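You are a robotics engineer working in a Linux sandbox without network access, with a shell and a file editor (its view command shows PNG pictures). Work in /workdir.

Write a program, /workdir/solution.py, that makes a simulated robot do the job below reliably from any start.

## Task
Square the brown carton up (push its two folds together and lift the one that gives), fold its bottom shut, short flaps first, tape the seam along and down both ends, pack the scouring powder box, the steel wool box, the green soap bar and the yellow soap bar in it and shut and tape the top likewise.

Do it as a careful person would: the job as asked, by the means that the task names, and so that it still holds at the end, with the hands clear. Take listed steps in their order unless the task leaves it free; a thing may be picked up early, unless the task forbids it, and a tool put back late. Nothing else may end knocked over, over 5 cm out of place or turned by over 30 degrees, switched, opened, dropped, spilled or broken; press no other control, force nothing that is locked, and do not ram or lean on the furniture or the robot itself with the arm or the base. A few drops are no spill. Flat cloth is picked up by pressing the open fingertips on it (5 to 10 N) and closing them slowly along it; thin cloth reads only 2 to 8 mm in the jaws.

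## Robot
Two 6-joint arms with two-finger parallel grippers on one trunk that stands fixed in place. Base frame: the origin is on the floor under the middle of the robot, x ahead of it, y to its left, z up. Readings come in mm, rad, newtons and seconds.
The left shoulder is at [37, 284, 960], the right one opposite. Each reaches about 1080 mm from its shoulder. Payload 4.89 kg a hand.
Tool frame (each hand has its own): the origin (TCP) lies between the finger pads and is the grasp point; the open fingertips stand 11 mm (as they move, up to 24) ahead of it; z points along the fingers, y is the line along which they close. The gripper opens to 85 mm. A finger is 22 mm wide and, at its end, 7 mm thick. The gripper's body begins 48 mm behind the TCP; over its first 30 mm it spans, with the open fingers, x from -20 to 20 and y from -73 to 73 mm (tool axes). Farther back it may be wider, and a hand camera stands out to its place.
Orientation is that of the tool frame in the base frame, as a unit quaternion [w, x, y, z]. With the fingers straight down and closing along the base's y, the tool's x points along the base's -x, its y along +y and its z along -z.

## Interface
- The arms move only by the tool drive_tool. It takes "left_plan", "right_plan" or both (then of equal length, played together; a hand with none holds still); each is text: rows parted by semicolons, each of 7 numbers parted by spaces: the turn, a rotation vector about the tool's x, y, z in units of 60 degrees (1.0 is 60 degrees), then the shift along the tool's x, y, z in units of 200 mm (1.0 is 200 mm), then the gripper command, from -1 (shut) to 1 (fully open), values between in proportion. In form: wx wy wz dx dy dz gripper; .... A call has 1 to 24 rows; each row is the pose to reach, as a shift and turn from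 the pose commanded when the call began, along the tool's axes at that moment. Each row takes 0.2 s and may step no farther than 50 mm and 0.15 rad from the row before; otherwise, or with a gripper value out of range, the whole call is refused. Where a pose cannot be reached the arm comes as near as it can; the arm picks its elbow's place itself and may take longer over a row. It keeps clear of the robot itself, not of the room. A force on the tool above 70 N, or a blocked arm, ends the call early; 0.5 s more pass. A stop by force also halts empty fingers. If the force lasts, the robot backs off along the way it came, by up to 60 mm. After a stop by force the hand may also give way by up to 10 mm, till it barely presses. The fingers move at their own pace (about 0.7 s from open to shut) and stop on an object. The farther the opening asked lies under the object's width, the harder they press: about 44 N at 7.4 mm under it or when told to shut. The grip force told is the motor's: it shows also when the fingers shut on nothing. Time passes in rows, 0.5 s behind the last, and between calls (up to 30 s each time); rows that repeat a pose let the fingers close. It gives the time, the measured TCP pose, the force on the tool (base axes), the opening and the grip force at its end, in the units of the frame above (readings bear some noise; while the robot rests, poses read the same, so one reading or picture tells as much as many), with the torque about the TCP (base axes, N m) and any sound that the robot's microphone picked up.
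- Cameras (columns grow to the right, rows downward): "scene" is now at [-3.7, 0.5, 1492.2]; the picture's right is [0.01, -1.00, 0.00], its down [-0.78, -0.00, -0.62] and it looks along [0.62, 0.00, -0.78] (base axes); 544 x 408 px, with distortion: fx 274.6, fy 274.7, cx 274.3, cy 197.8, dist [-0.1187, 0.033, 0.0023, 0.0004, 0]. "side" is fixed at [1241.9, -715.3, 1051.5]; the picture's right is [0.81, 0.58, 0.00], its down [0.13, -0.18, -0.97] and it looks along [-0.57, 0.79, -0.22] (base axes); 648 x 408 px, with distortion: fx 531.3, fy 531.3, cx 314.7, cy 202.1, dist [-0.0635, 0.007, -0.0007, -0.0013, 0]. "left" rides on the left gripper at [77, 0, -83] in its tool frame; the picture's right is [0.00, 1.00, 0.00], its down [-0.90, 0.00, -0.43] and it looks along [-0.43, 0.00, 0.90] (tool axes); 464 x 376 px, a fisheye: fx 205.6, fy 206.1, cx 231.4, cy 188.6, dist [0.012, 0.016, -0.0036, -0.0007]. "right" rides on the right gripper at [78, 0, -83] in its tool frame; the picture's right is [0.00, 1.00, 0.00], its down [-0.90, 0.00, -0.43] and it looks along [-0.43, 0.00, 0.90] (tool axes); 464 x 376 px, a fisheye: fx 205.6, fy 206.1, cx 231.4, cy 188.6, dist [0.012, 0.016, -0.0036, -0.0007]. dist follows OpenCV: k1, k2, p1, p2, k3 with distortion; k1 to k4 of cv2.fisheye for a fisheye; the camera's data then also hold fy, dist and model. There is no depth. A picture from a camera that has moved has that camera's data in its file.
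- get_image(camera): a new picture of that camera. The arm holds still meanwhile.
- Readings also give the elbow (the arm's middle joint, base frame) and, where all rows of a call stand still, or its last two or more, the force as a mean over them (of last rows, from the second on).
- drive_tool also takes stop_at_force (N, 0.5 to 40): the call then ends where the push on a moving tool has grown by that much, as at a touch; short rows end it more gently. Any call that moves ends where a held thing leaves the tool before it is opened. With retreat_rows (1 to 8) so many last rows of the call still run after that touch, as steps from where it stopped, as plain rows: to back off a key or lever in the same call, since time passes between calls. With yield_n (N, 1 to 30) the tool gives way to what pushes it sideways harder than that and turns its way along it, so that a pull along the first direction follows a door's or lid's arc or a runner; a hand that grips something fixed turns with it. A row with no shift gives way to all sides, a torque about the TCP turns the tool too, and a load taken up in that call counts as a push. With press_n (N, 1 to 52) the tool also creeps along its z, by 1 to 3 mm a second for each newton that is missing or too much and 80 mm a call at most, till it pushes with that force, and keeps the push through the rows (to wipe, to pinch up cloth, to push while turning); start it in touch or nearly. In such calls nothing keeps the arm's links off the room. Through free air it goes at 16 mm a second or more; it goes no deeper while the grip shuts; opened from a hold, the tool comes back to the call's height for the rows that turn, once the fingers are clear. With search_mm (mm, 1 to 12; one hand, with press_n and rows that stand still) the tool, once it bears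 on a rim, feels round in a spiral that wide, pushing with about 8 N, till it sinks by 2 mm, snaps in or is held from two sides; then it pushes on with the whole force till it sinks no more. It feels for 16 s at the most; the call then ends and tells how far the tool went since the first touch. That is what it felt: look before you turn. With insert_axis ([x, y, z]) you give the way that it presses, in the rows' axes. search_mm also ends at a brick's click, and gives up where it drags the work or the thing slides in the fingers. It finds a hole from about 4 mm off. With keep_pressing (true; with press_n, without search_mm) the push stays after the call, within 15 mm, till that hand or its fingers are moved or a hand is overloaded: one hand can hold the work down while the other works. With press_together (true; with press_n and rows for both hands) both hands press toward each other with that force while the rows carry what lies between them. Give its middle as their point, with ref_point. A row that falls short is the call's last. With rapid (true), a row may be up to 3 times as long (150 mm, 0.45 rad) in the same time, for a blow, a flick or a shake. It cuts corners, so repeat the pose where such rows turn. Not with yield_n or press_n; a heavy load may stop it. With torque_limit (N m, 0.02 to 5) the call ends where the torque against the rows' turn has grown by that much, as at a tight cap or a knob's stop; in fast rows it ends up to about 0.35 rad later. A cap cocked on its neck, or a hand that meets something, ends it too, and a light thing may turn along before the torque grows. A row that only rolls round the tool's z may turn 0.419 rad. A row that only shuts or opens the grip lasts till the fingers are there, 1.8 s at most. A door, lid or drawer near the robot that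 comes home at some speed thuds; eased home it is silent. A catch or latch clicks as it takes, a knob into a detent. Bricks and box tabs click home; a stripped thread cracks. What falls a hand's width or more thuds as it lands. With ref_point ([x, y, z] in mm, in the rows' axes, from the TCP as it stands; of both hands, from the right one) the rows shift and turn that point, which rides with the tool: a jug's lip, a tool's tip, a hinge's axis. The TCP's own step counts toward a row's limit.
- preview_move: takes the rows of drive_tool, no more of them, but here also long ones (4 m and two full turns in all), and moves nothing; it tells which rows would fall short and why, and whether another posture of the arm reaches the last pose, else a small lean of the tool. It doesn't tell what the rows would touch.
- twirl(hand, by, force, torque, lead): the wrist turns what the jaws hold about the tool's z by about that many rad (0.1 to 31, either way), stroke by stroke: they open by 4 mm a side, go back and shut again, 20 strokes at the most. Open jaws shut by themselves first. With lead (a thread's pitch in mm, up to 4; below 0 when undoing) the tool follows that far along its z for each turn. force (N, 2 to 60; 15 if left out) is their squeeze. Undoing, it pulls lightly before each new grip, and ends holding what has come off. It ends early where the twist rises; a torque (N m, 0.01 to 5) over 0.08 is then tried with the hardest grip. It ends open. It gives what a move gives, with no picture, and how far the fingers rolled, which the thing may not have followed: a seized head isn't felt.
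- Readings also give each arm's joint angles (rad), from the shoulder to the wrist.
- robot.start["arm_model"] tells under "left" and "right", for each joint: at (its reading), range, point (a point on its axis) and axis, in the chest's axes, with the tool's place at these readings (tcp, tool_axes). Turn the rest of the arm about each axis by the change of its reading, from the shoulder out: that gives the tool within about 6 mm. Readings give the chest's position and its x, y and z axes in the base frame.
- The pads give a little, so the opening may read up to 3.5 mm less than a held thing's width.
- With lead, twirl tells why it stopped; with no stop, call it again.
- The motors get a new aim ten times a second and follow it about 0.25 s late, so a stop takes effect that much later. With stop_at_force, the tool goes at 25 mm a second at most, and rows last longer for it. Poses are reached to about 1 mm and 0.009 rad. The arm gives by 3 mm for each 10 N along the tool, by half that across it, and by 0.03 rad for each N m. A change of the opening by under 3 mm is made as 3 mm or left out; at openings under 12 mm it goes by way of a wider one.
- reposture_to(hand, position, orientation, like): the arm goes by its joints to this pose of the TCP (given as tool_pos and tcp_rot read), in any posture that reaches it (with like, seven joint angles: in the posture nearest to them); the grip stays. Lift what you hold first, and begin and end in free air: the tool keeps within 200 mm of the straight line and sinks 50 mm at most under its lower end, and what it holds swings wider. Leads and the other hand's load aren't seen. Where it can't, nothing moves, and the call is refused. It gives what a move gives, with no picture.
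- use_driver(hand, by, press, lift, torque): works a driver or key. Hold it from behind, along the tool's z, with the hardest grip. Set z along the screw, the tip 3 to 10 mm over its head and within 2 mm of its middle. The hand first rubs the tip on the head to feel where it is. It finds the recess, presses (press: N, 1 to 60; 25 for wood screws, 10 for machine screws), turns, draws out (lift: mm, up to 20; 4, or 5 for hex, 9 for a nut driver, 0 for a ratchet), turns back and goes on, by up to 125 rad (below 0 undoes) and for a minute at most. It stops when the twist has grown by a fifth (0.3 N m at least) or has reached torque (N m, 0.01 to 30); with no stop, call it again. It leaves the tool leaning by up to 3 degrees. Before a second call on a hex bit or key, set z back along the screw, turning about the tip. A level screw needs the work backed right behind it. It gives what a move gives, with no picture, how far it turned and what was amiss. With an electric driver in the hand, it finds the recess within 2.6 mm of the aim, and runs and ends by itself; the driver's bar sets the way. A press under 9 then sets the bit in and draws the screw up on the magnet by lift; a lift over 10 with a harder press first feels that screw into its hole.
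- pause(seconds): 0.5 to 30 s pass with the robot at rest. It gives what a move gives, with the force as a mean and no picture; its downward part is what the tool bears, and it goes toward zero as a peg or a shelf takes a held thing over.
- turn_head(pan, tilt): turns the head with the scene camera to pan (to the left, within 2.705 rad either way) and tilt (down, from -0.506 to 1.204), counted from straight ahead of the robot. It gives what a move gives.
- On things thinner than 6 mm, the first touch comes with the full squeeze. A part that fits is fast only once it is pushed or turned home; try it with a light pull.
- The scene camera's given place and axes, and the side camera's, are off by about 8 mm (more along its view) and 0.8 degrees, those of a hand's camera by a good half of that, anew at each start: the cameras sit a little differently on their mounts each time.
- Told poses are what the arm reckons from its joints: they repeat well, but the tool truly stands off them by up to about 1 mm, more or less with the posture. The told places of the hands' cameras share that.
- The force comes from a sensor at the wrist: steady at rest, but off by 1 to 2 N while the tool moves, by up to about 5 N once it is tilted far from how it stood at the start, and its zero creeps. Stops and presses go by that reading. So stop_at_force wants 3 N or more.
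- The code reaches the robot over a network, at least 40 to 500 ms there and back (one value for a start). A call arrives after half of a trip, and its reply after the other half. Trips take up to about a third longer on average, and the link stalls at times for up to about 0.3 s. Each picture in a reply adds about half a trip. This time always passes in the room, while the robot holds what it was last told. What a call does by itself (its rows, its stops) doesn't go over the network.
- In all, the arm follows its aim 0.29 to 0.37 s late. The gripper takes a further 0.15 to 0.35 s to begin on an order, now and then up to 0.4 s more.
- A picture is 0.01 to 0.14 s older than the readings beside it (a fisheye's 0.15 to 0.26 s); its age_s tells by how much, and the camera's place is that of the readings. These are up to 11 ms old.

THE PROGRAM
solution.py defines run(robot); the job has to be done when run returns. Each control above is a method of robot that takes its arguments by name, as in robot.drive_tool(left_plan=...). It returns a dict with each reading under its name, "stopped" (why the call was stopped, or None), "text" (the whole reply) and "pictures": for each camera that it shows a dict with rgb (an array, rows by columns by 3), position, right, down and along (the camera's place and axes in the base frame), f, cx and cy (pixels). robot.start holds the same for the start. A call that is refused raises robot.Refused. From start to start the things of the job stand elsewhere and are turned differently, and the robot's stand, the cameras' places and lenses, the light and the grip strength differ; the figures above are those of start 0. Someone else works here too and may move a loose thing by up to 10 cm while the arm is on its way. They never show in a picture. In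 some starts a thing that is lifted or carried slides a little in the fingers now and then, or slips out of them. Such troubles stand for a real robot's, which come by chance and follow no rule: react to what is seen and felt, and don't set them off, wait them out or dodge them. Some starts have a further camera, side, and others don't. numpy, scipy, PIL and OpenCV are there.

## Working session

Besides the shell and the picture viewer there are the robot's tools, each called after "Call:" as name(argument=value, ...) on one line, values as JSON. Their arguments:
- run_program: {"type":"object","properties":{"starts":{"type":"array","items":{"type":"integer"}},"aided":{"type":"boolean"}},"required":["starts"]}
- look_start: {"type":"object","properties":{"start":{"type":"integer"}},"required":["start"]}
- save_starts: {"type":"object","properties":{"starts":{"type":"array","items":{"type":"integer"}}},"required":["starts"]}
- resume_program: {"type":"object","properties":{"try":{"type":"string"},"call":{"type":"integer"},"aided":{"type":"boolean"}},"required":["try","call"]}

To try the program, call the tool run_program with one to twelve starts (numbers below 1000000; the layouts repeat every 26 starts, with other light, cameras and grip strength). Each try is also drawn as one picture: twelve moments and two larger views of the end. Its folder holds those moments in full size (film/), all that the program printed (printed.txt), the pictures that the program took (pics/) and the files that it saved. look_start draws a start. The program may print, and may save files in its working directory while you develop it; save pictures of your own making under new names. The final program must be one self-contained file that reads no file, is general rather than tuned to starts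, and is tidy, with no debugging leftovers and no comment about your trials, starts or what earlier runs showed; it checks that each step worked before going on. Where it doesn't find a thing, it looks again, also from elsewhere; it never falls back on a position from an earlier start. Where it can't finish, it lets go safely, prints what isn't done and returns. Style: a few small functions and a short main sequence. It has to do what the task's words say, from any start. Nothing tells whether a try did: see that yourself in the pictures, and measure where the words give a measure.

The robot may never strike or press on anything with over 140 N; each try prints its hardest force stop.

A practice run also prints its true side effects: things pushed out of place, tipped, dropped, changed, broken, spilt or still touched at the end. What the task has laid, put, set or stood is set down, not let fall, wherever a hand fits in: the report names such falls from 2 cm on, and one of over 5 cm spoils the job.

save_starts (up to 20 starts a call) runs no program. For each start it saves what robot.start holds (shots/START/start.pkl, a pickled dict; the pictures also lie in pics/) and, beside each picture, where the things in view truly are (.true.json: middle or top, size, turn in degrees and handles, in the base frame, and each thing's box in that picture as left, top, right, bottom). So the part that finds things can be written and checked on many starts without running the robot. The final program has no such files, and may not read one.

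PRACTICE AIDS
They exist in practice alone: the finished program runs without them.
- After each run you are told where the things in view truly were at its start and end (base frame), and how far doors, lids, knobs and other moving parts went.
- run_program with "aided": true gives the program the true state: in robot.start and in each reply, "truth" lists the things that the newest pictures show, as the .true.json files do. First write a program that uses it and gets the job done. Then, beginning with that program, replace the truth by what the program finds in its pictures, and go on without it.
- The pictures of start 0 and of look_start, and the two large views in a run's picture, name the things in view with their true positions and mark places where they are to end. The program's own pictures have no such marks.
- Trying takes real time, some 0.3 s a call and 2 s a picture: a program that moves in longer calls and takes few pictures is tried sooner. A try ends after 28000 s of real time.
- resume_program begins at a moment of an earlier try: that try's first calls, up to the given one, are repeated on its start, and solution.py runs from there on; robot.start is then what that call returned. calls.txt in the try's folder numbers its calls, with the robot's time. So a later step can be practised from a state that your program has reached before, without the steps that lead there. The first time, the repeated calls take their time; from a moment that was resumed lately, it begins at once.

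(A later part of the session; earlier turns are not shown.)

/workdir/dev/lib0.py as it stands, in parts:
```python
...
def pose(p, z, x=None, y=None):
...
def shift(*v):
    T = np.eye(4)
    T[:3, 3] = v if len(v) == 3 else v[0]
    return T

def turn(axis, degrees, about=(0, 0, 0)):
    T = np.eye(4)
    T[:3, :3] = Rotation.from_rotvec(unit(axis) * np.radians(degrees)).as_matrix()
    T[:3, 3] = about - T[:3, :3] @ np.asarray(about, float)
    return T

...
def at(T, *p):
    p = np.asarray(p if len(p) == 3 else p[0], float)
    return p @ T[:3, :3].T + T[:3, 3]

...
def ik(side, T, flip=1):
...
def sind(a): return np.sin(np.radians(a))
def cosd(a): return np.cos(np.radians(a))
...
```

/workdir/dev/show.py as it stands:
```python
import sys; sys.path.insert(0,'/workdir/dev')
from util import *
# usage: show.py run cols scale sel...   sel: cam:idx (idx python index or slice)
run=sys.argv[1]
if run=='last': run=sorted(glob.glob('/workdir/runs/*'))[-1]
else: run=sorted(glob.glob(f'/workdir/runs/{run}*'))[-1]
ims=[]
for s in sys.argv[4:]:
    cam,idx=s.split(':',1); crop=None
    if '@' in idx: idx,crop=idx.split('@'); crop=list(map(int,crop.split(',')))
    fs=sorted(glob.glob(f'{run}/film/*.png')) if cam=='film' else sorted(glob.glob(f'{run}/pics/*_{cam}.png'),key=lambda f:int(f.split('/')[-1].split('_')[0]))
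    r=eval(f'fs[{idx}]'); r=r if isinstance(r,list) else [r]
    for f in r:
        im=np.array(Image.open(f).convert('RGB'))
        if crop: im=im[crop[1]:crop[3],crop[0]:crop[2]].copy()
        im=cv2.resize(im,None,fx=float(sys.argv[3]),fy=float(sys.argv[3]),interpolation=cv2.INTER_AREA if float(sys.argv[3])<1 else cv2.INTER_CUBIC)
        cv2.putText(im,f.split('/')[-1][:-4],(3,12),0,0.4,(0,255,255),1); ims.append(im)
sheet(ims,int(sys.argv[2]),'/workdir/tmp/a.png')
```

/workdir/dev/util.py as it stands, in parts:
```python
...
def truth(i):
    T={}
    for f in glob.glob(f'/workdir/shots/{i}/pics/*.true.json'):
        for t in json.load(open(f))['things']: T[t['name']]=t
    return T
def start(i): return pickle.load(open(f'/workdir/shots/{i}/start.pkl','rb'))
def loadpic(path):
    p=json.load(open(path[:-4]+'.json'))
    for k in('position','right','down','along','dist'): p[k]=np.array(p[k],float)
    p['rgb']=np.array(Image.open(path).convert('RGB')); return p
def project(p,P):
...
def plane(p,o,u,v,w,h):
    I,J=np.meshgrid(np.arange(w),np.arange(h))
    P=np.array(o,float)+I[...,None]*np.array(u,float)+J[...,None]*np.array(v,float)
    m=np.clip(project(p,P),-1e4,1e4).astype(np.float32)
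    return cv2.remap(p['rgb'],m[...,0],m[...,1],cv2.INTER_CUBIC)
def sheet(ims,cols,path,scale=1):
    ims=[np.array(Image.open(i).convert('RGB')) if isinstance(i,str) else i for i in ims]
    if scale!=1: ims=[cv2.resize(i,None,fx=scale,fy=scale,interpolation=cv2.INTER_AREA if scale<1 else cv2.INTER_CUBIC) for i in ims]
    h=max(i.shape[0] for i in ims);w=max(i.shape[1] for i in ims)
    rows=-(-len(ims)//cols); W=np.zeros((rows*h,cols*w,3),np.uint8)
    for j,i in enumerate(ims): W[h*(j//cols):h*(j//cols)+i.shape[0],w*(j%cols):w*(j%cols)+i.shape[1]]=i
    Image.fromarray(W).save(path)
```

View /workdir/tmp/a.png

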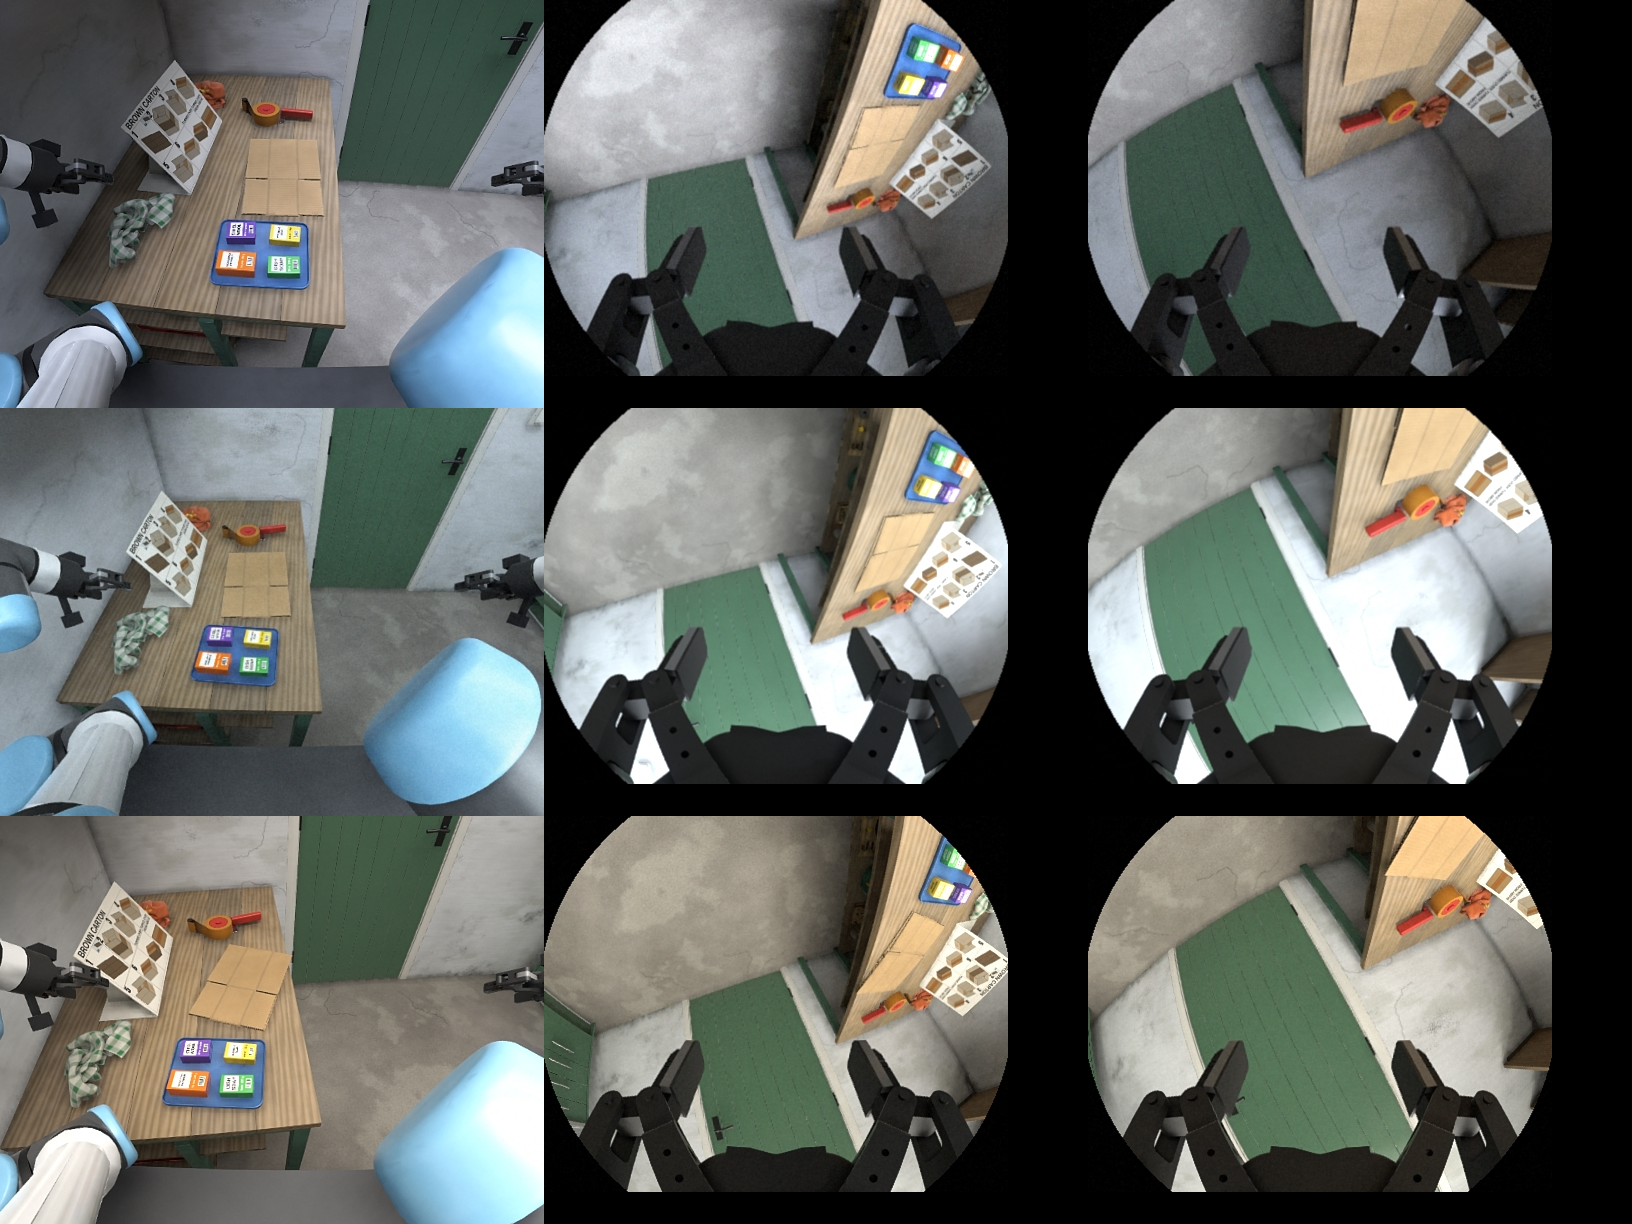

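```bash
cd /workdir && cat > tmp/g.py <<'E'
import sys; sys.path.insert(0,'dev')
from util import *
for i in range(26):
    T=truth(i); tr=T.get('blue tray')
    g=[t for n,t in T.items() if 'gun' in n or 'dispens' in n]
    zt=None
    for n,t in T.items():
        if n=='blue tray': zt=t['centre'][2]-6.5
    f=sorted(glob.glob(f'runs/034_start{i}/pics/*scene.png')) or glob.glob(f'shots/{i}/pics/*scene.png')
    p=loadpic(f[-1])
    im=plane(p,(1400,700,(zt or 740)+38),(0,-2,0),(-2,0,0),750,500)
    hsv=cv2.cvtColor(im,cv2.COLOR_RGB2HSV)
    m=(((hsv[...,0]<5)|(hsv[...,0]>172))&(hsv[...,1]>140)&(hsv[...,2]>70)).astype(np.uint8)
    n,l,st,c=cv2.connectedComponentsWithStats(m)
    out=[]
    for k in range(1,n):
        if st[k,4]>150:
            x,y=1400-2*c[k,1],700-2*c[k,0]
            out.append((round(x),round(y),int(st[k,4]),'R%d'%np.hypot(x-60,y+420),'L%d'%np.hypot(x-60,y-420)))
    print(i,tr and (tr['centre'],tr['yaw']),[(t['centre'],t['yaw']) for t in g],out)
E
python3 tmp/g.py
```

```text
0 ([429.0, 59.0, 744.0], -11.0) [] [(1064, 59, 731, 'R1112', 'L1066'), (995, -58, 1587, 'R1002', 'L1050')]
1 ([667.0, 74.0, 740.0], -47.0) [] [(1177, -326, 532, 'R1121', 'L1343'), (1080, -394, 996, 'R1020', 'L1304')]
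2 ([440.0, 30.0, 743.0], -1.0) [] [(1066, 77, 713, 'R1122', 'L1063'), (1048, -44, 1716, 'R1057', 'L1091')]
3 ([593.0, 70.0, 738.0], -45.0) [] [(1100, -406, 704, 'R1040', 'L1328'), (1009, -489, 1438, 'R951', 'L1314')]
4 ([447.0, -20.0, 745.0], -10.0) [] [(1127, -34, 751, 'R1134', 'L1159'), (1109, -159, 1957, 'R1080', 'L1197')]
5 ([419.0, 49.0, 751.0], -2.0) [] [(1030, 67, 648, 'R1085', 'L1032'), (1004, -58, 1600, 'R1011', 'L1058')]
6 ([470.0, 44.0, 748.0], -3.0) [] [(1128, 38, 854, 'R1162', 'L1134'), (1089, -92, 1201, 'R1080', 'L1149')]
7 ([420.0, 29.0, 755.0], -2.0) [] [(1036, 39, 644, 'R1078', 'L1047'), (1022, -83, 1370, 'R1019', 'L1086')]
8 ([407.0, 146.0, 743.0], 3.0) [] [(1094, 113, 1530, 'R1163', 'L1078'), (1090, 238, 629, 'R1222', 'L1045')]
9 None [] [(936, -535, 740, 'R883', 'L1295'), (794, -573, 1443, 'R750', 'L1235')]
10 None [([817.0, -515.0, 776.0], 3.0)] [(926, -544, 837, 'R875', 'L1295'), (772, -559, 1477, 'R725', 'L1210')]
11 ([456.0, 116.0, 745.0], -4.0) [] [(1130, 10, 1617, 'R1153', 'L1146'), (1116, 132, 746, 'R1191', 'L1094')]
12 ([407.0, 147.0, 750.0], 5.0) [] [(1076, 122, 2075, 'R1151', 'L1059'), (1075, 248, 827, 'R1215', 'L1029')]
13 ([410.0, 53.0, 742.0], 9.0) [] [(1069, 140, 721, 'R1153', 'L1047'), (1059, 13, 1828, 'R1088', 'L1078')]
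14 ([394.0, -28.0, 749.0], 3.0) [] [(1108, -46, 825, 'R1112', 'L1146'), (1073, -170, 1664, 'R1043', 'L1172')]
15 ([426.0, 154.0, 751.0], -1.0) [] [(1181, 125, 1962, 'R1246', 'L1158'), (1149, 244, 848, 'R1275', 'L1103')]
16 ([543.0, 79.0, 737.0], -33.0) [] [(1059, -288, 711, 'R1007', 'L1224'), (936, -394, 908, 'R876', 'L1196')]
17 ([426.0, 64.0, 752.0], -4.0) [] [(1066, 24, 1745, 'R1099', 'L1081'), (1064, 146, 754, 'R1152', 'L1040')]
18 None [([884.0, -501.0, 772.0], 9.0)] [(914, -483, 544, 'R856', 'L1242'), (771, -514, 1257, 'R717', 'L1173')]
19 ([840.0, 141.0, 744.0], -90.0) [] [(998, -497, 681, 'R941', 'L1311'), (845, -507, 1102, 'R790', 'L1214')]
20 ([876.0, 102.0, 754.0], -93.0) [] [(986, -592, 650, 'R941', 'L1371'), (844, -624, 1446, 'R809', 'L1305')]
21 ([432.0, -27.0, 738.0], -11.0) [] [(1168, -3, 735, 'R1184', 'L1186'), (1130, -131, 1790, 'R1108', 'L1204')]
22 ([571.0, 89.0, 753.0], -48.0) [] [(1060, -360, 159, 'R1001', 'L1268'), (940, -416, 1409, 'R880', 'L1213')]
23 ([398.0, 35.0, 744.0], 7.0) [] [(1067, 0, 1646, 'R1090', 'L1091'), (1028, 111, 740, 'R1104', 'L1016')]
24 ([591.0, 68.0, 749.0], -37.0) [] [(1078, -306, 565, 'R1024', 'L1249'), (1006, -367, 450, 'R947', 'L1231')]
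25 ([868.0, 89.0, 750.0], -83.0) [([942.0, -551.0, 772.0], 7.0)] [(964, -528, 593, 'R910', 'L1310'), (825, -552, 1111, 'R776', 'L1236')]
```

```bash
cd /workdir && cat > tmp/g.py <<'E'
import sys; sys.path.insert(0,'dev')
from util import *
for i in (6,11,15):
  T=truth(i); zt=T['blue tray']['centre'][2]-6.5
  for f in [sorted(glob.glob(f'runs/034_start{i}/pics/*scene.png'))[-1]]+sorted(glob.glob(f'runs/034_start{i}/pics/*right.png'))[-2:]+sorted(glob.glob(f'runs/034_start{i}/pics/*left.png'))[-1:]:
    p=loadpic(f); out=[]
    for h in (33,55):
      im=plane(p,(1400,700,zt+h),(0,-2,0),(-2,0,0),750,250)
      hsv=cv2.cvtColor(im,cv2.COLOR_RGB2HSV)
      m=(((hsv[...,0]<5)|(hsv[...,0]>172))&(hsv[...,1]>140)&(hsv[...,2]>70)).astype(np.uint8)
      n,l,st,c=cv2.connectedComponentsWithStats(m)
      for k in range(1,n):
        if st[k,4]>150 and (st[k,4]>1000)==(h==33):
            x,y=1400-2*c[k,1],700-2*c[k,0]
            out.append((round(x),round(y),int(st[k,4]),'R%d'%np.hypot(x-60,y+420),'L%d'%np.hypot(x-60,y-420)))
    print(i,f[-13:],out)
E
python3 tmp/g.py; cat shots/15/pics/000_scene.true.json | python3 -c "
import json,sys
for t in json.load(sys.stdin)['things']: print(t)" | cut -c1-250
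```

```text
6 003_scene.png [(1097, -93, 1217, 'R1087', 'L1156'), (1102, 37, 812, 'R1137', 'L1109')]
6 005_right.png [(1097, -89, 2078, 'R1089', 'L1155'), (1098, 36, 365, 'R1134', 'L1107')]
6 007_right.png [(1112, -88, 2194, 'R1102', 'L1167'), (1105, 36, 640, 'R1140', 'L1113')]
6 /004_left.png [(1090, -80, 1451, 'R1084', 'L1144'), (1099, 40, 573, 'R1136', 'L1106')]
11 003_scene.png [(1138, 10, 1642, 'R1160', 'L1153'), (1090, 128, 713, 'R1166', 'L1070')]
11 005_right.png [(1122, 1, 2432, 'R1142', 'L1142'), (1081, 119, 388, 'R1154', 'L1064')]
11 007_right.png [(1128, 7, 2573, 'R1150', 'L1145'), (1082, 121, 650, 'R1156', 'L1064')]
11 /004_left.png [(1126, -12, 1750, 'R1141', 'L1150'), (1077, 115, 609, 'R1148', 'L1061')]
15 004_scene.png [(1189, 126, 1986, 'R1253', 'L1166'), (1122, 238, 812, 'R1249', 'L1077')]
15 006_right.png [(1126, 118, 2696, 'R1194', 'L1107'), (1061, 226, 186, 'R1191', 'L1019')]
15 008_right.png [(1127, 117, 2956, 'R1194', 'L1109'), (1063, 223, 524, 'R1190', 'L1021')]
15 /005_left.png [(1152, 103, 1582, 'R1210', 'L1136'), (1077, 226, 501, 'R1204', 'L1035')]
{'name': 'brown carton', 'centre': [702.0, 122.0, 747.0], 'size': [220.0, 101.0, 4.0], 'yaw': -15.0, 'tilt': 0, 'foot_top_z': [745.0, 748.0], 'box': [262, 173, 313, 207]}
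{'name': 'scouring powder box', 'centre': [377.0, 217.0, 768.0], 'size': [55.0, 100.0, 38.0], 'yaw': -2.0, 'tilt': 0, 'foot_top_z': [749.0, 787.0], 'box': [211, 236, 254, 269]}
{'name': 'brown carton inside', 'top': [691.0, 78.0, 823.0], 'size': [208.0, 138.0], 'yaw': -15.0}
{'name': 'steel wool box', 'centre': [477.0, 215.0, 767.0], 'size': [55.0, 80.0, 36.0], 'yaw': 2.0, 'tilt': 0, 'foot_top_z': [749.0, 785.0], 'box': [228, 210, 262, 236]}
{'name': 'green soap bar', 'centre': [375.0, 93.0, 764.0], 'size': [52.0, 85.0, 30.0], 'yaw': 1.0, 'tilt': 0, 'foot_top_z': [749.0, 779.0], 'box': [261, 250, 297, 278]}
{'name': 'yellow soap bar', 'centre': [475.0, 91.0, 764.0], 'size': [52.0, 85.0, 30.0], 'yaw': -4.0, 'tilt': 0, 'foot_top_z': [749.0, 779.0], 'box': [271, 219, 304, 246]}
{'name': 'checked towel', 'centre': [440.0, 513.0, 770.0], 'corners': [[332.0, 468.0, 775.0], [578.0, 442.0, 746.0], [579.0, 517.0, 748.0], [403.0, 594.0, 746.0]], 'top_z': 816.0, 'own_corners': [[345.0, 542.0, 746.0], [450.0, 503.0, 746.0], [546.0, 
{'name': 'brown carton back bottom flap', 'centre': [824.0, -3.0, 756.0], 'handles': [[850.0, -41.0, 756.0]], 'moves': 'turns', 'axis': [0.97, -0.26, 0.0], 'pivot': [834.0, 34.0, 756.0], 'now': 0.0, 'shut_open': [90.0, 0.0], 'box': [312, 137, 355, 18
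{'name': 'carton leaflet', 'centre': [818.0, 488.0, 878.0], 'size': [420.0, 193.0, 265.0], 'yaw': 7.0, 'tilt': 0, 'foot_top_z': [745.0, 1010.0], 'box': [147, 46, 240, 183]}
{'name': 'brown carton front bottom flap', 'centre': [679.0, 36.0, 747.0], 'handles': [[637.0, 16.0, 747.0]], 'moves': 'turns', 'axis': [-0.97, 0.26, 0.0], 'pivot': [689.0, 73.0, 747.0], 'now': 0.0, 'shut_open': [90.0, 0.0], 'box': [293, 170, 340, 21
{'name': 'brown carton right bottom flap', 'centre': [859.0, -9.0, 749.0], 'handles': [[828.0, -31.0, 749.0]], 'moves': 'turns', 'axis': [-0.96, 0.26, -0.03], 'pivot': [869.0, 28.0, 749.0], 'now': -0.0, 'shut_open': [90.0, 0.0]}
{'name': 'brown carton left bottom flap', 'centre': [646.0, 49.0, 753.0], 'handles': [[661.0, 14.0, 754.0]], 'moves': 'turns', 'axis': [0.96, -0.26, 0.03], 'pivot': [656.0, 86.0, 753.0], 'now': 0.0, 'shut_open': [90.0, 0.0], 'box': [291, 173, 332, 21
{'name': 'brown carton left top flap', 'centre': [690.0, 213.0, 753.0], 'handles': [[698.0, 241.0, 753.0]], 'moves': 'turns', 'axis': [-0.96, 0.26, -0.03], 'pivot': [680.0, 176.0, 753.0], 'now': 0.0, 'shut_open': [90.0, 0.0], 'box': [243, 157, 284, 1
{'name': 'brown carton front top flap', 'centre': [725.0, 207.0, 747.0], 'handles': [[733.0, 236.0, 747.0]], 'moves': 'turns', 'axis': [0.97, -0.26, 0.0], 'pivot': [715.0, 170.0, 747.0], 'now': 0.0, 'shut_open': [90.0, 0.0], 'box': [242, 156, 284, 19
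{'name': 'brown carton back wall', 'centre': [847.0, 82.0, 756.0], 'moves': 'turns', 'axis': [-0.26, -0.97, 0.0], 'pivot': [953.0, 54.0, 754.0], 'now': 178.0, 'shut_open': [90.0, 0.0], 'box': [284, 128, 336, 174]}
{'name': 'blue tray', 'centre': [426.0, 154.0, 751.0], 'size': [210.0, 260.0, 13.0], 'yaw': -1.0, 'tilt': 0, 'foot_top_z': [745.0, 758.0], 'box': [205, 207, 313, 290]}
```

```bash
cd /workdir && cat > tmp/r.py <<'E'
exec(open('dev/lib0.py').read())
import pickle
m=pickle.load(open('shots/6/start.pkl','rb'))['arm_model']['right']
print(m)
for zt in (775,800):
 for flip in (1,-1):
  for tilt in (30,40,45,50,55,60,65,70,80,90):
    best=(0,)
    for az in range(-40,41,5):
        z=np.array([sind(tilt)*cosd(az),sind(tilt)*sind(az),-cosd(tilt)])
        lo,hi=700,1200
        for _ in range(12):
            d=(lo+hi)/2
            q=ik('right',pose((60+d,-420,zt),z,x=-X+.01*Y),flip)
            if q is not None and q[3]>0.06: lo=d;qq=q
            else: hi=d
        if lo>best[0]: best=(lo,az,qq)
    q=best[2]
    print(zt,flip,tilt,round(best[0]),best[1],q,'w1z',round(960+425*np.cos(q[1])+392*np.cos(q[1]+q[3])))
E
python3 tmp/r.py
```

```text
{'at': [-0.05847, 0.27838, 0.0, 1.68162, 1.95878, 1.57272, -0.05882], 'range': [[-2.96706, 2.96706], [-1.65806, 1.95477], [0.0, 0.0], [0.03491, 2.86234], [-1.15192, 4.76475], [-2.96706, 2.96706], [-3.05433, 3.05433]], 'point': [[60.0, -420.0, 0.0], [68.1, -282.2, 0.0], [68.1, -282.2, 0.0], [177.0, -419.8, 408.6], [539.1, -441.1, 259.9], [546.5, -314.3, 259.9], [646.2, -320.3, 159.8]], 'axis': [[0.0, 0.0, 1.0], [0.0585, 0.9983, 0.0], [0.0, 0.0, 0.0], [0.0585, 0.9983, 0.0], [-0.0585, -0.9983, 0.0], [-0.9983, 0.0585, 0.0011], [-0.0012, -0.0019, -1.0]], 'slides': [False, False, False, False, False, False, False], 'tcp': [646.0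, -320.6, 17.7], 'tool_axes': [[-1.0, -0.0003, 0.0012], [-0.0003, 1.0, -0.0019], [-0.0012, -0.0019, -1.0]]}
775 1 30 1034 0 [-0.15  1.57  0.    0.07  2.16  1.5  -0.12] w1z 935
775 1 40 1057 0 [-0.15  1.62  0.    0.06  2.37  1.48 -0.1 ] w1z 897
775 1 45 1065 5 [-0.17  1.64  0.    0.06  2.47  1.39 -0.04] w1z 877
775 1 50 1070 5 [-0.17  1.67  0.    0.06  2.59  1.37 -0.02] w1z 855
775 1 55 1073 0 [-0.15  1.7   0.    0.06  2.71  1.44 -0.07] w1z 832
775 1 60 1073 0 [-0.16  1.73  0.    0.06  2.83  1.44 -0.06] w1z 810
775 1 65 1071 0 [-0.16  1.75  0.    0.07  2.95  1.43 -0.04] w1z 787
775 1 70 1065 0 [-0.16  1.78  0.    0.06  3.06  1.42 -0.03] w1z 764
775 1 80 1047 0 [-0.17  1.84  0.    0.06  3.3   1.41  0.03] w1z 719
775 1 90 1019 0 [-0.17  1.9   0.    0.07  3.53  1.4   1.57] w1z 675
775 -1 30 860 0 [-0.18  1.45  0.    0.06 -1.11 -1.48  2.99] w1z 1034
775 -1 40 905 0 [-0.18  1.46  0.    0.06 -0.93 -1.46  3.02] w1z 1024
775 -1 45 926 0 [-0.18  1.47  0.    0.07 -0.83 -1.45  3.03] w1z 1016
775 -1 50 948 0 [-0.18  1.48  0.    0.06 -0.73 -1.44  3.04] w1z 1007
775 -1 55 968 0 [-0.18  1.5   0.    0.07 -0.63 -1.43  3.06] w1z 995
775 -1 60 987 0 [-0.17  1.51  0.    0.07 -0.52 -1.42  3.07] w1z 982
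775 -1 65 1005 0 [-0.17  1.53  0.    0.07 -0.42 -1.42  3.09] w1z 968
775 -1 70 1021 0 [-0.17  1.55  0.    0.07 -0.31 -1.41  3.11] w1z 952
775 -1 80 1047 0 [-0.17  1.6   0.    0.06 -0.09 -1.41 -3.11] w1z 915
775 -1 90 1065 0 [-0.16  1.64  0.    0.07  0.14 -1.41 -1.57] w1z 875
800 1 30 1034 0 [-0.15  1.54  0.    0.06  2.12  1.5  -0.12] w1z 960
800 1 40 1058 0 [-0.15  1.59  0.    0.07  2.35  1.48 -0.1 ] w1z 922
800 1 45 1067 0 [-0.15  1.61  0.    0.07  2.46  1.46 -0.09] w1z 901
800 1 50 1073 5 [-0.17  1.64  0.    0.06  2.56  1.37 -0.02] w1z 880
800 1 55 1076 0 [-0.15  1.67  0.    0.06  2.68  1.45 -0.07] w1z 857
800 1 60 1077 0 [-0.16  1.69  0.    0.07  2.8   1.44 -0.06] w1z 835
800 1 65 1076 0 [-0.16  1.72  0.    0.06  2.92  1.43 -0.04] w1z 812
800 1 70 1071 0 [-0.16  1.75  0.    0.06  3.03  1.42 -0.03] w1z 789
800 1 80 1054 0 [-0.16  1.81  0.    0.06  3.27  1.41  0.03] w1z 744
800 1 90 1028 0 [-0.17  1.87  0.    0.06  3.5   1.4   1.57] w1z 700
800 -1 30 857 0 [-0.18  1.42  0.    0.07 -1.14 -1.48  2.99] w1z 1059
800 -1 40 902 0 [-0.18  1.43  0.    0.06 -0.96 -1.46  3.02] w1z 1049
800 -1 45 924 0 [-0.18  1.44  0.    0.07 -0.86 -1.44  3.03] w1z 1041
800 -1 50 946 0 [-0.18  1.45  0.    0.06 -0.76 -1.44  3.04] w1z 1032
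800 -1 55 966 0 [-0.18  1.46  0.    0.07 -0.66 -1.43  3.06] w1z 1020
800 -1 60 986 0 [-0.17  1.48  0.    0.06 -0.56 -1.42  3.07] w1z 1007
800 -1 65 1004 0 [-0.17  1.5   0.    0.07 -0.45 -1.42  3.09] w1z 993
800 -1 70 1021 0 [-0.17  1.52  0.    0.07 -0.34 -1.41  3.11] w1z 977
800 -1 80 1048 0 [-0.17  1.57  0.    0.06 -0.12 -1.41 -3.11] w1z 940
800 -1 90 1067 0 [-0.16  1.61  0.    0.07  0.11 -1.41 -1.57] w1z 900
```

```bash
cd /workdir && ls runs/01[0-4]_start10/pics/*.png runs/02[5-7]_start10/pics/*right.png | tr '\n' ' ' | sed 's/runs\///g; s/_start10\/pics//g'; python3 - <<'E'
import sys; sys.path.insert(0,'dev')
from util import *
ims=[]
for s,c in ((6,(1100,10)),(11,(1096,90)),(15,(1085,195))):
    zt=truth(s)['blue tray']['centre'][2]-6.5
    for f in (sorted(glob.glob(f'runs/034_start{s}/pics/*scene.png'))[-1],sorted(glob.glob(f'runs/034_start{s}/pics/*right.png'))[-1]):
        ims.append(plane(loadpic(f),(c[0]+150,c[1]+200,zt+40),(0,-.7,0),(-.7,0,0),570,400))
sheet(ims,2,'tmp/a.png')
E
```

```text
010/027_side.png 010/030_side.png 010/032_side.png 010/035_side.png 010/037_side.png 010/040_side.png 010/042_side.png 010/045_side.png 011/041_side.png 011/043_side.png 011/046_side.png 011/049_side.png 011/054_side.png 011/057_side.png 011/059_side.png 011/063_side.png 011/066_side.png 011/068_side.png 012/000_left.png 012/000_right.png 012/000_scene.png 012/000_side.png 012/004_right.png 012/006_right.png 012/010_right.png 012/011_side.png 012/021_right.png 012/022_side.png 012/023_scene.png 013/024_scene.png 013/026_side.png 013/035_side.png 014/038_side.png 014/053_side.png 026/185_right.png 026/204_right.png 026/209_right.png 027/212_right.png 027/225_right.png 027/232_right.png 027/237_right.png 
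```

View /workdir/tmp/a.png

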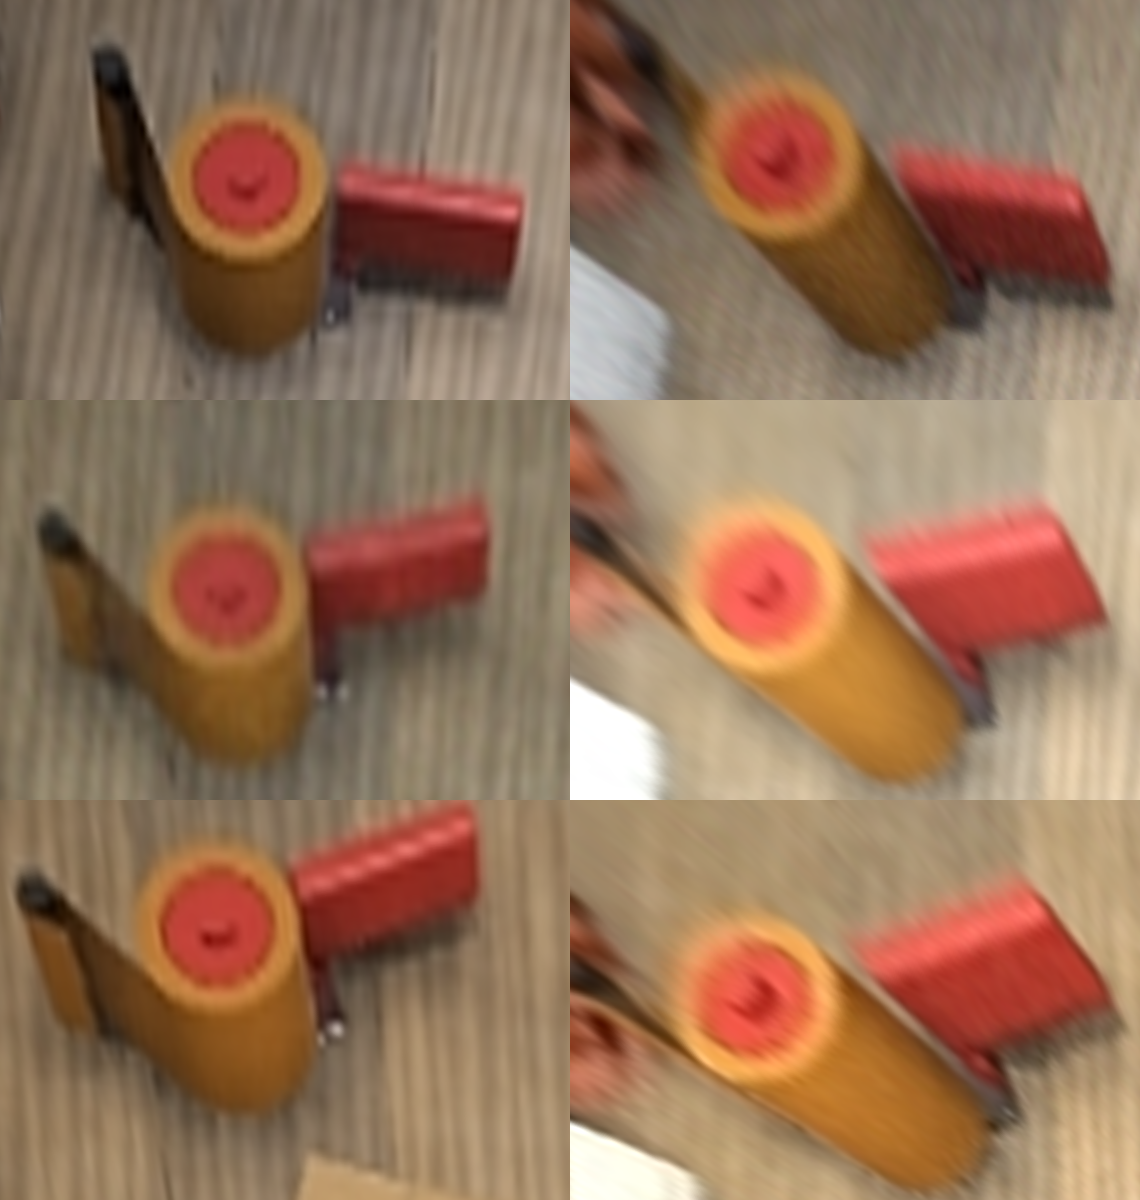

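```bash
cd /workdir
cat > tmp/c.py <<'E'
import sys; sys.path.insert(0,'dev')
from util import *
exec(open('dev/lib0.py').read())
from collections import defaultdict
S=defaultdict(list)
for i in range(26):
    T=truth(i)
    for cam in ('scene','left','right'):
        p=loadpic(f'shots/{i}/pics/000_{cam}.png'); hsv=cv2.cvtColor(cv2.GaussianBlur(p['rgb'],(0,0),.7).astype(np.float32)/255,cv2.COLOR_RGB2HSV)
        seen={t['name'] for t in json.load(open(f'shots/{i}/pics/000_{cam}.true.json'))['things'] if 'box' in t}
        for n in ('scouring powder box','steel wool box','green soap bar','yellow soap bar','blue tray','brown carton','table'):
            m='blue tray' if n=='table' else n
            if m not in seen: continue
            t=T[m]; F=shift(t['centre'])@turn(Z,t['yaw']); s=np.array(t['size'])/2
            if n=='blue tray': P=[(x,y,-2) for x in(-85,85) for y in np.linspace(-100,100,9)]
            elif n=='table': P=[(x,y,-6) for y in(-170,170) for x in np.linspace(-100,100,19)]
            elif n=='brown carton': P=[(x,y,8) for x in np.linspace(-90,240,9) for y in (-90,0,90)]
            else: P=[(x*(s[0]-3),y*(s[1]-4),s[2]) for x in(-1,1) for y in np.linspace(-1,1,9)]
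            uv=project(p,at(F,P)).round().astype(int)
            ok=(uv>=0).all(1)&(uv[:,0]<hsv.shape[1])&(uv[:,1]<hsv.shape[0])
            if ok.all():
                v=hsv[uv[:,1],uv[:,0]]
                if np.median(v[:,2])>.2: S[n,cam=='scene'].append(np.median(v,0))
for k,v in sorted(S.items()):
    print(k,len(v),*[np.percentile(np.array(v)[:,j],[5,25,50,75,95]) for j in range(3)])
sheet([f'shots/{i}/pics/000_scene.png' for i in (1,4,8,14,19,21)],3,'tmp/a.png')
E
python3 tmp/c.py
```

```text
('blue tray', False) 39 [161.33 211.05 214.94 216.83 218.02] [0.24 0.38 0.4  0.47 0.53] [0.41 0.63 0.69 0.77 0.86]
('blue tray', True) 23 [187.12 214.34 215.79 216.53 218.69] [0.24 0.39 0.44 0.46 0.51] [0.38 0.5  0.58 0.64 0.74]
('brown carton', False) 18 [32.42 33.44 34.72 35.13 35.6 ] [0.35 0.38 0.4  0.42 0.44] [0.64 0.71 0.82 0.9  0.98]
('brown carton', True) 3 [32.18 32.35 32.55 33.11 33.55] [0.32 0.36 0.41 0.43 0.43] [0.71 0.74 0.76 0.81 0.84]
('green soap bar', False) 46 [ 79.37 123.71 135.87 146.1  173.11] [0.19 0.31 0.35 0.39 0.45] [0.48 0.62 0.73 0.85 0.91]
('green soap bar', True) 26 [125.01 138.47 147.01 174.67 204.96] [0.3  0.35 0.39 0.42 0.5 ] [0.49 0.58 0.64 0.69 0.79]
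('scouring powder box', False) 41 [17.19 24.59 28.07 34.11 62.14] [0.11 0.21 0.32 0.4  0.62] [0.61 0.79 0.89 0.92 0.96]
('scouring powder box', True) 26 [ 21.5   23.35  26.6   42.56 143.83] [0.17 0.33 0.43 0.56 0.71] [0.56 0.61 0.71 0.76 0.85]
('steel wool box', False) 47 [221.09 245.69 258.38 267.3  275.86] [0.14 0.25 0.33 0.37 0.42] [0.46 0.67 0.81 0.89 0.97]
('steel wool box', True) 26 [ 49.14 239.76 255.7  263.03 272.13] [0.16 0.27 0.37 0.42 0.45] [0.49 0.55 0.6  0.68 0.71]
('table', False) 30 [30.15 33.23 34.12 35.51 37.44] [0.21 0.27 0.3  0.34 0.36] [0.58 0.67 0.72 0.78 0.83]
('table', True) 23 [30.05 31.38 33.82 36.93 40.38] [0.23 0.3  0.33 0.34 0.38] [0.51 0.55 0.63 0.65 0.7 ]
('yellow soap bar', False) 52 [ 48.02  55.98  60.    65.64 181.18] [0.11 0.2  0.29 0.38 0.5 ] [0.56 0.72 0.84 0.91 0.95]
('yellow soap bar', True) 26 [ 45.55  49.6   56.76 125.36 204.77] [0.13 0.25 0.35 0.47 0.58] [0.47 0.6  0.69 0.77 0.85]
```

View /workdir/tmp/a.png

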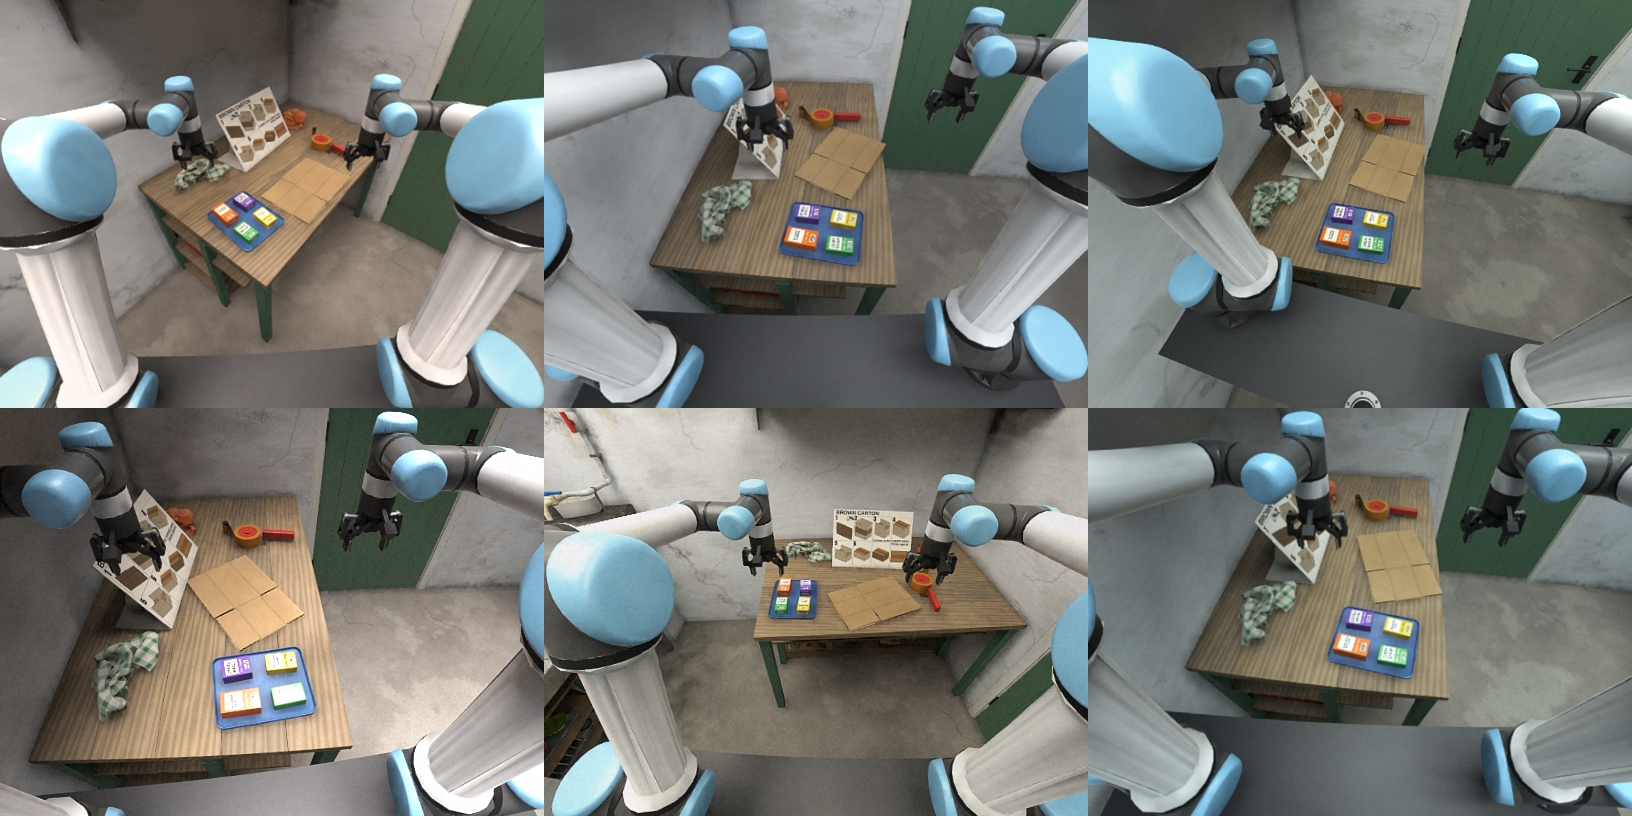

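```bash
cd /workdir && python3 dev/show.py 012 3 1.3 right:1 right:2 right:3
```

```text
(no output)
```

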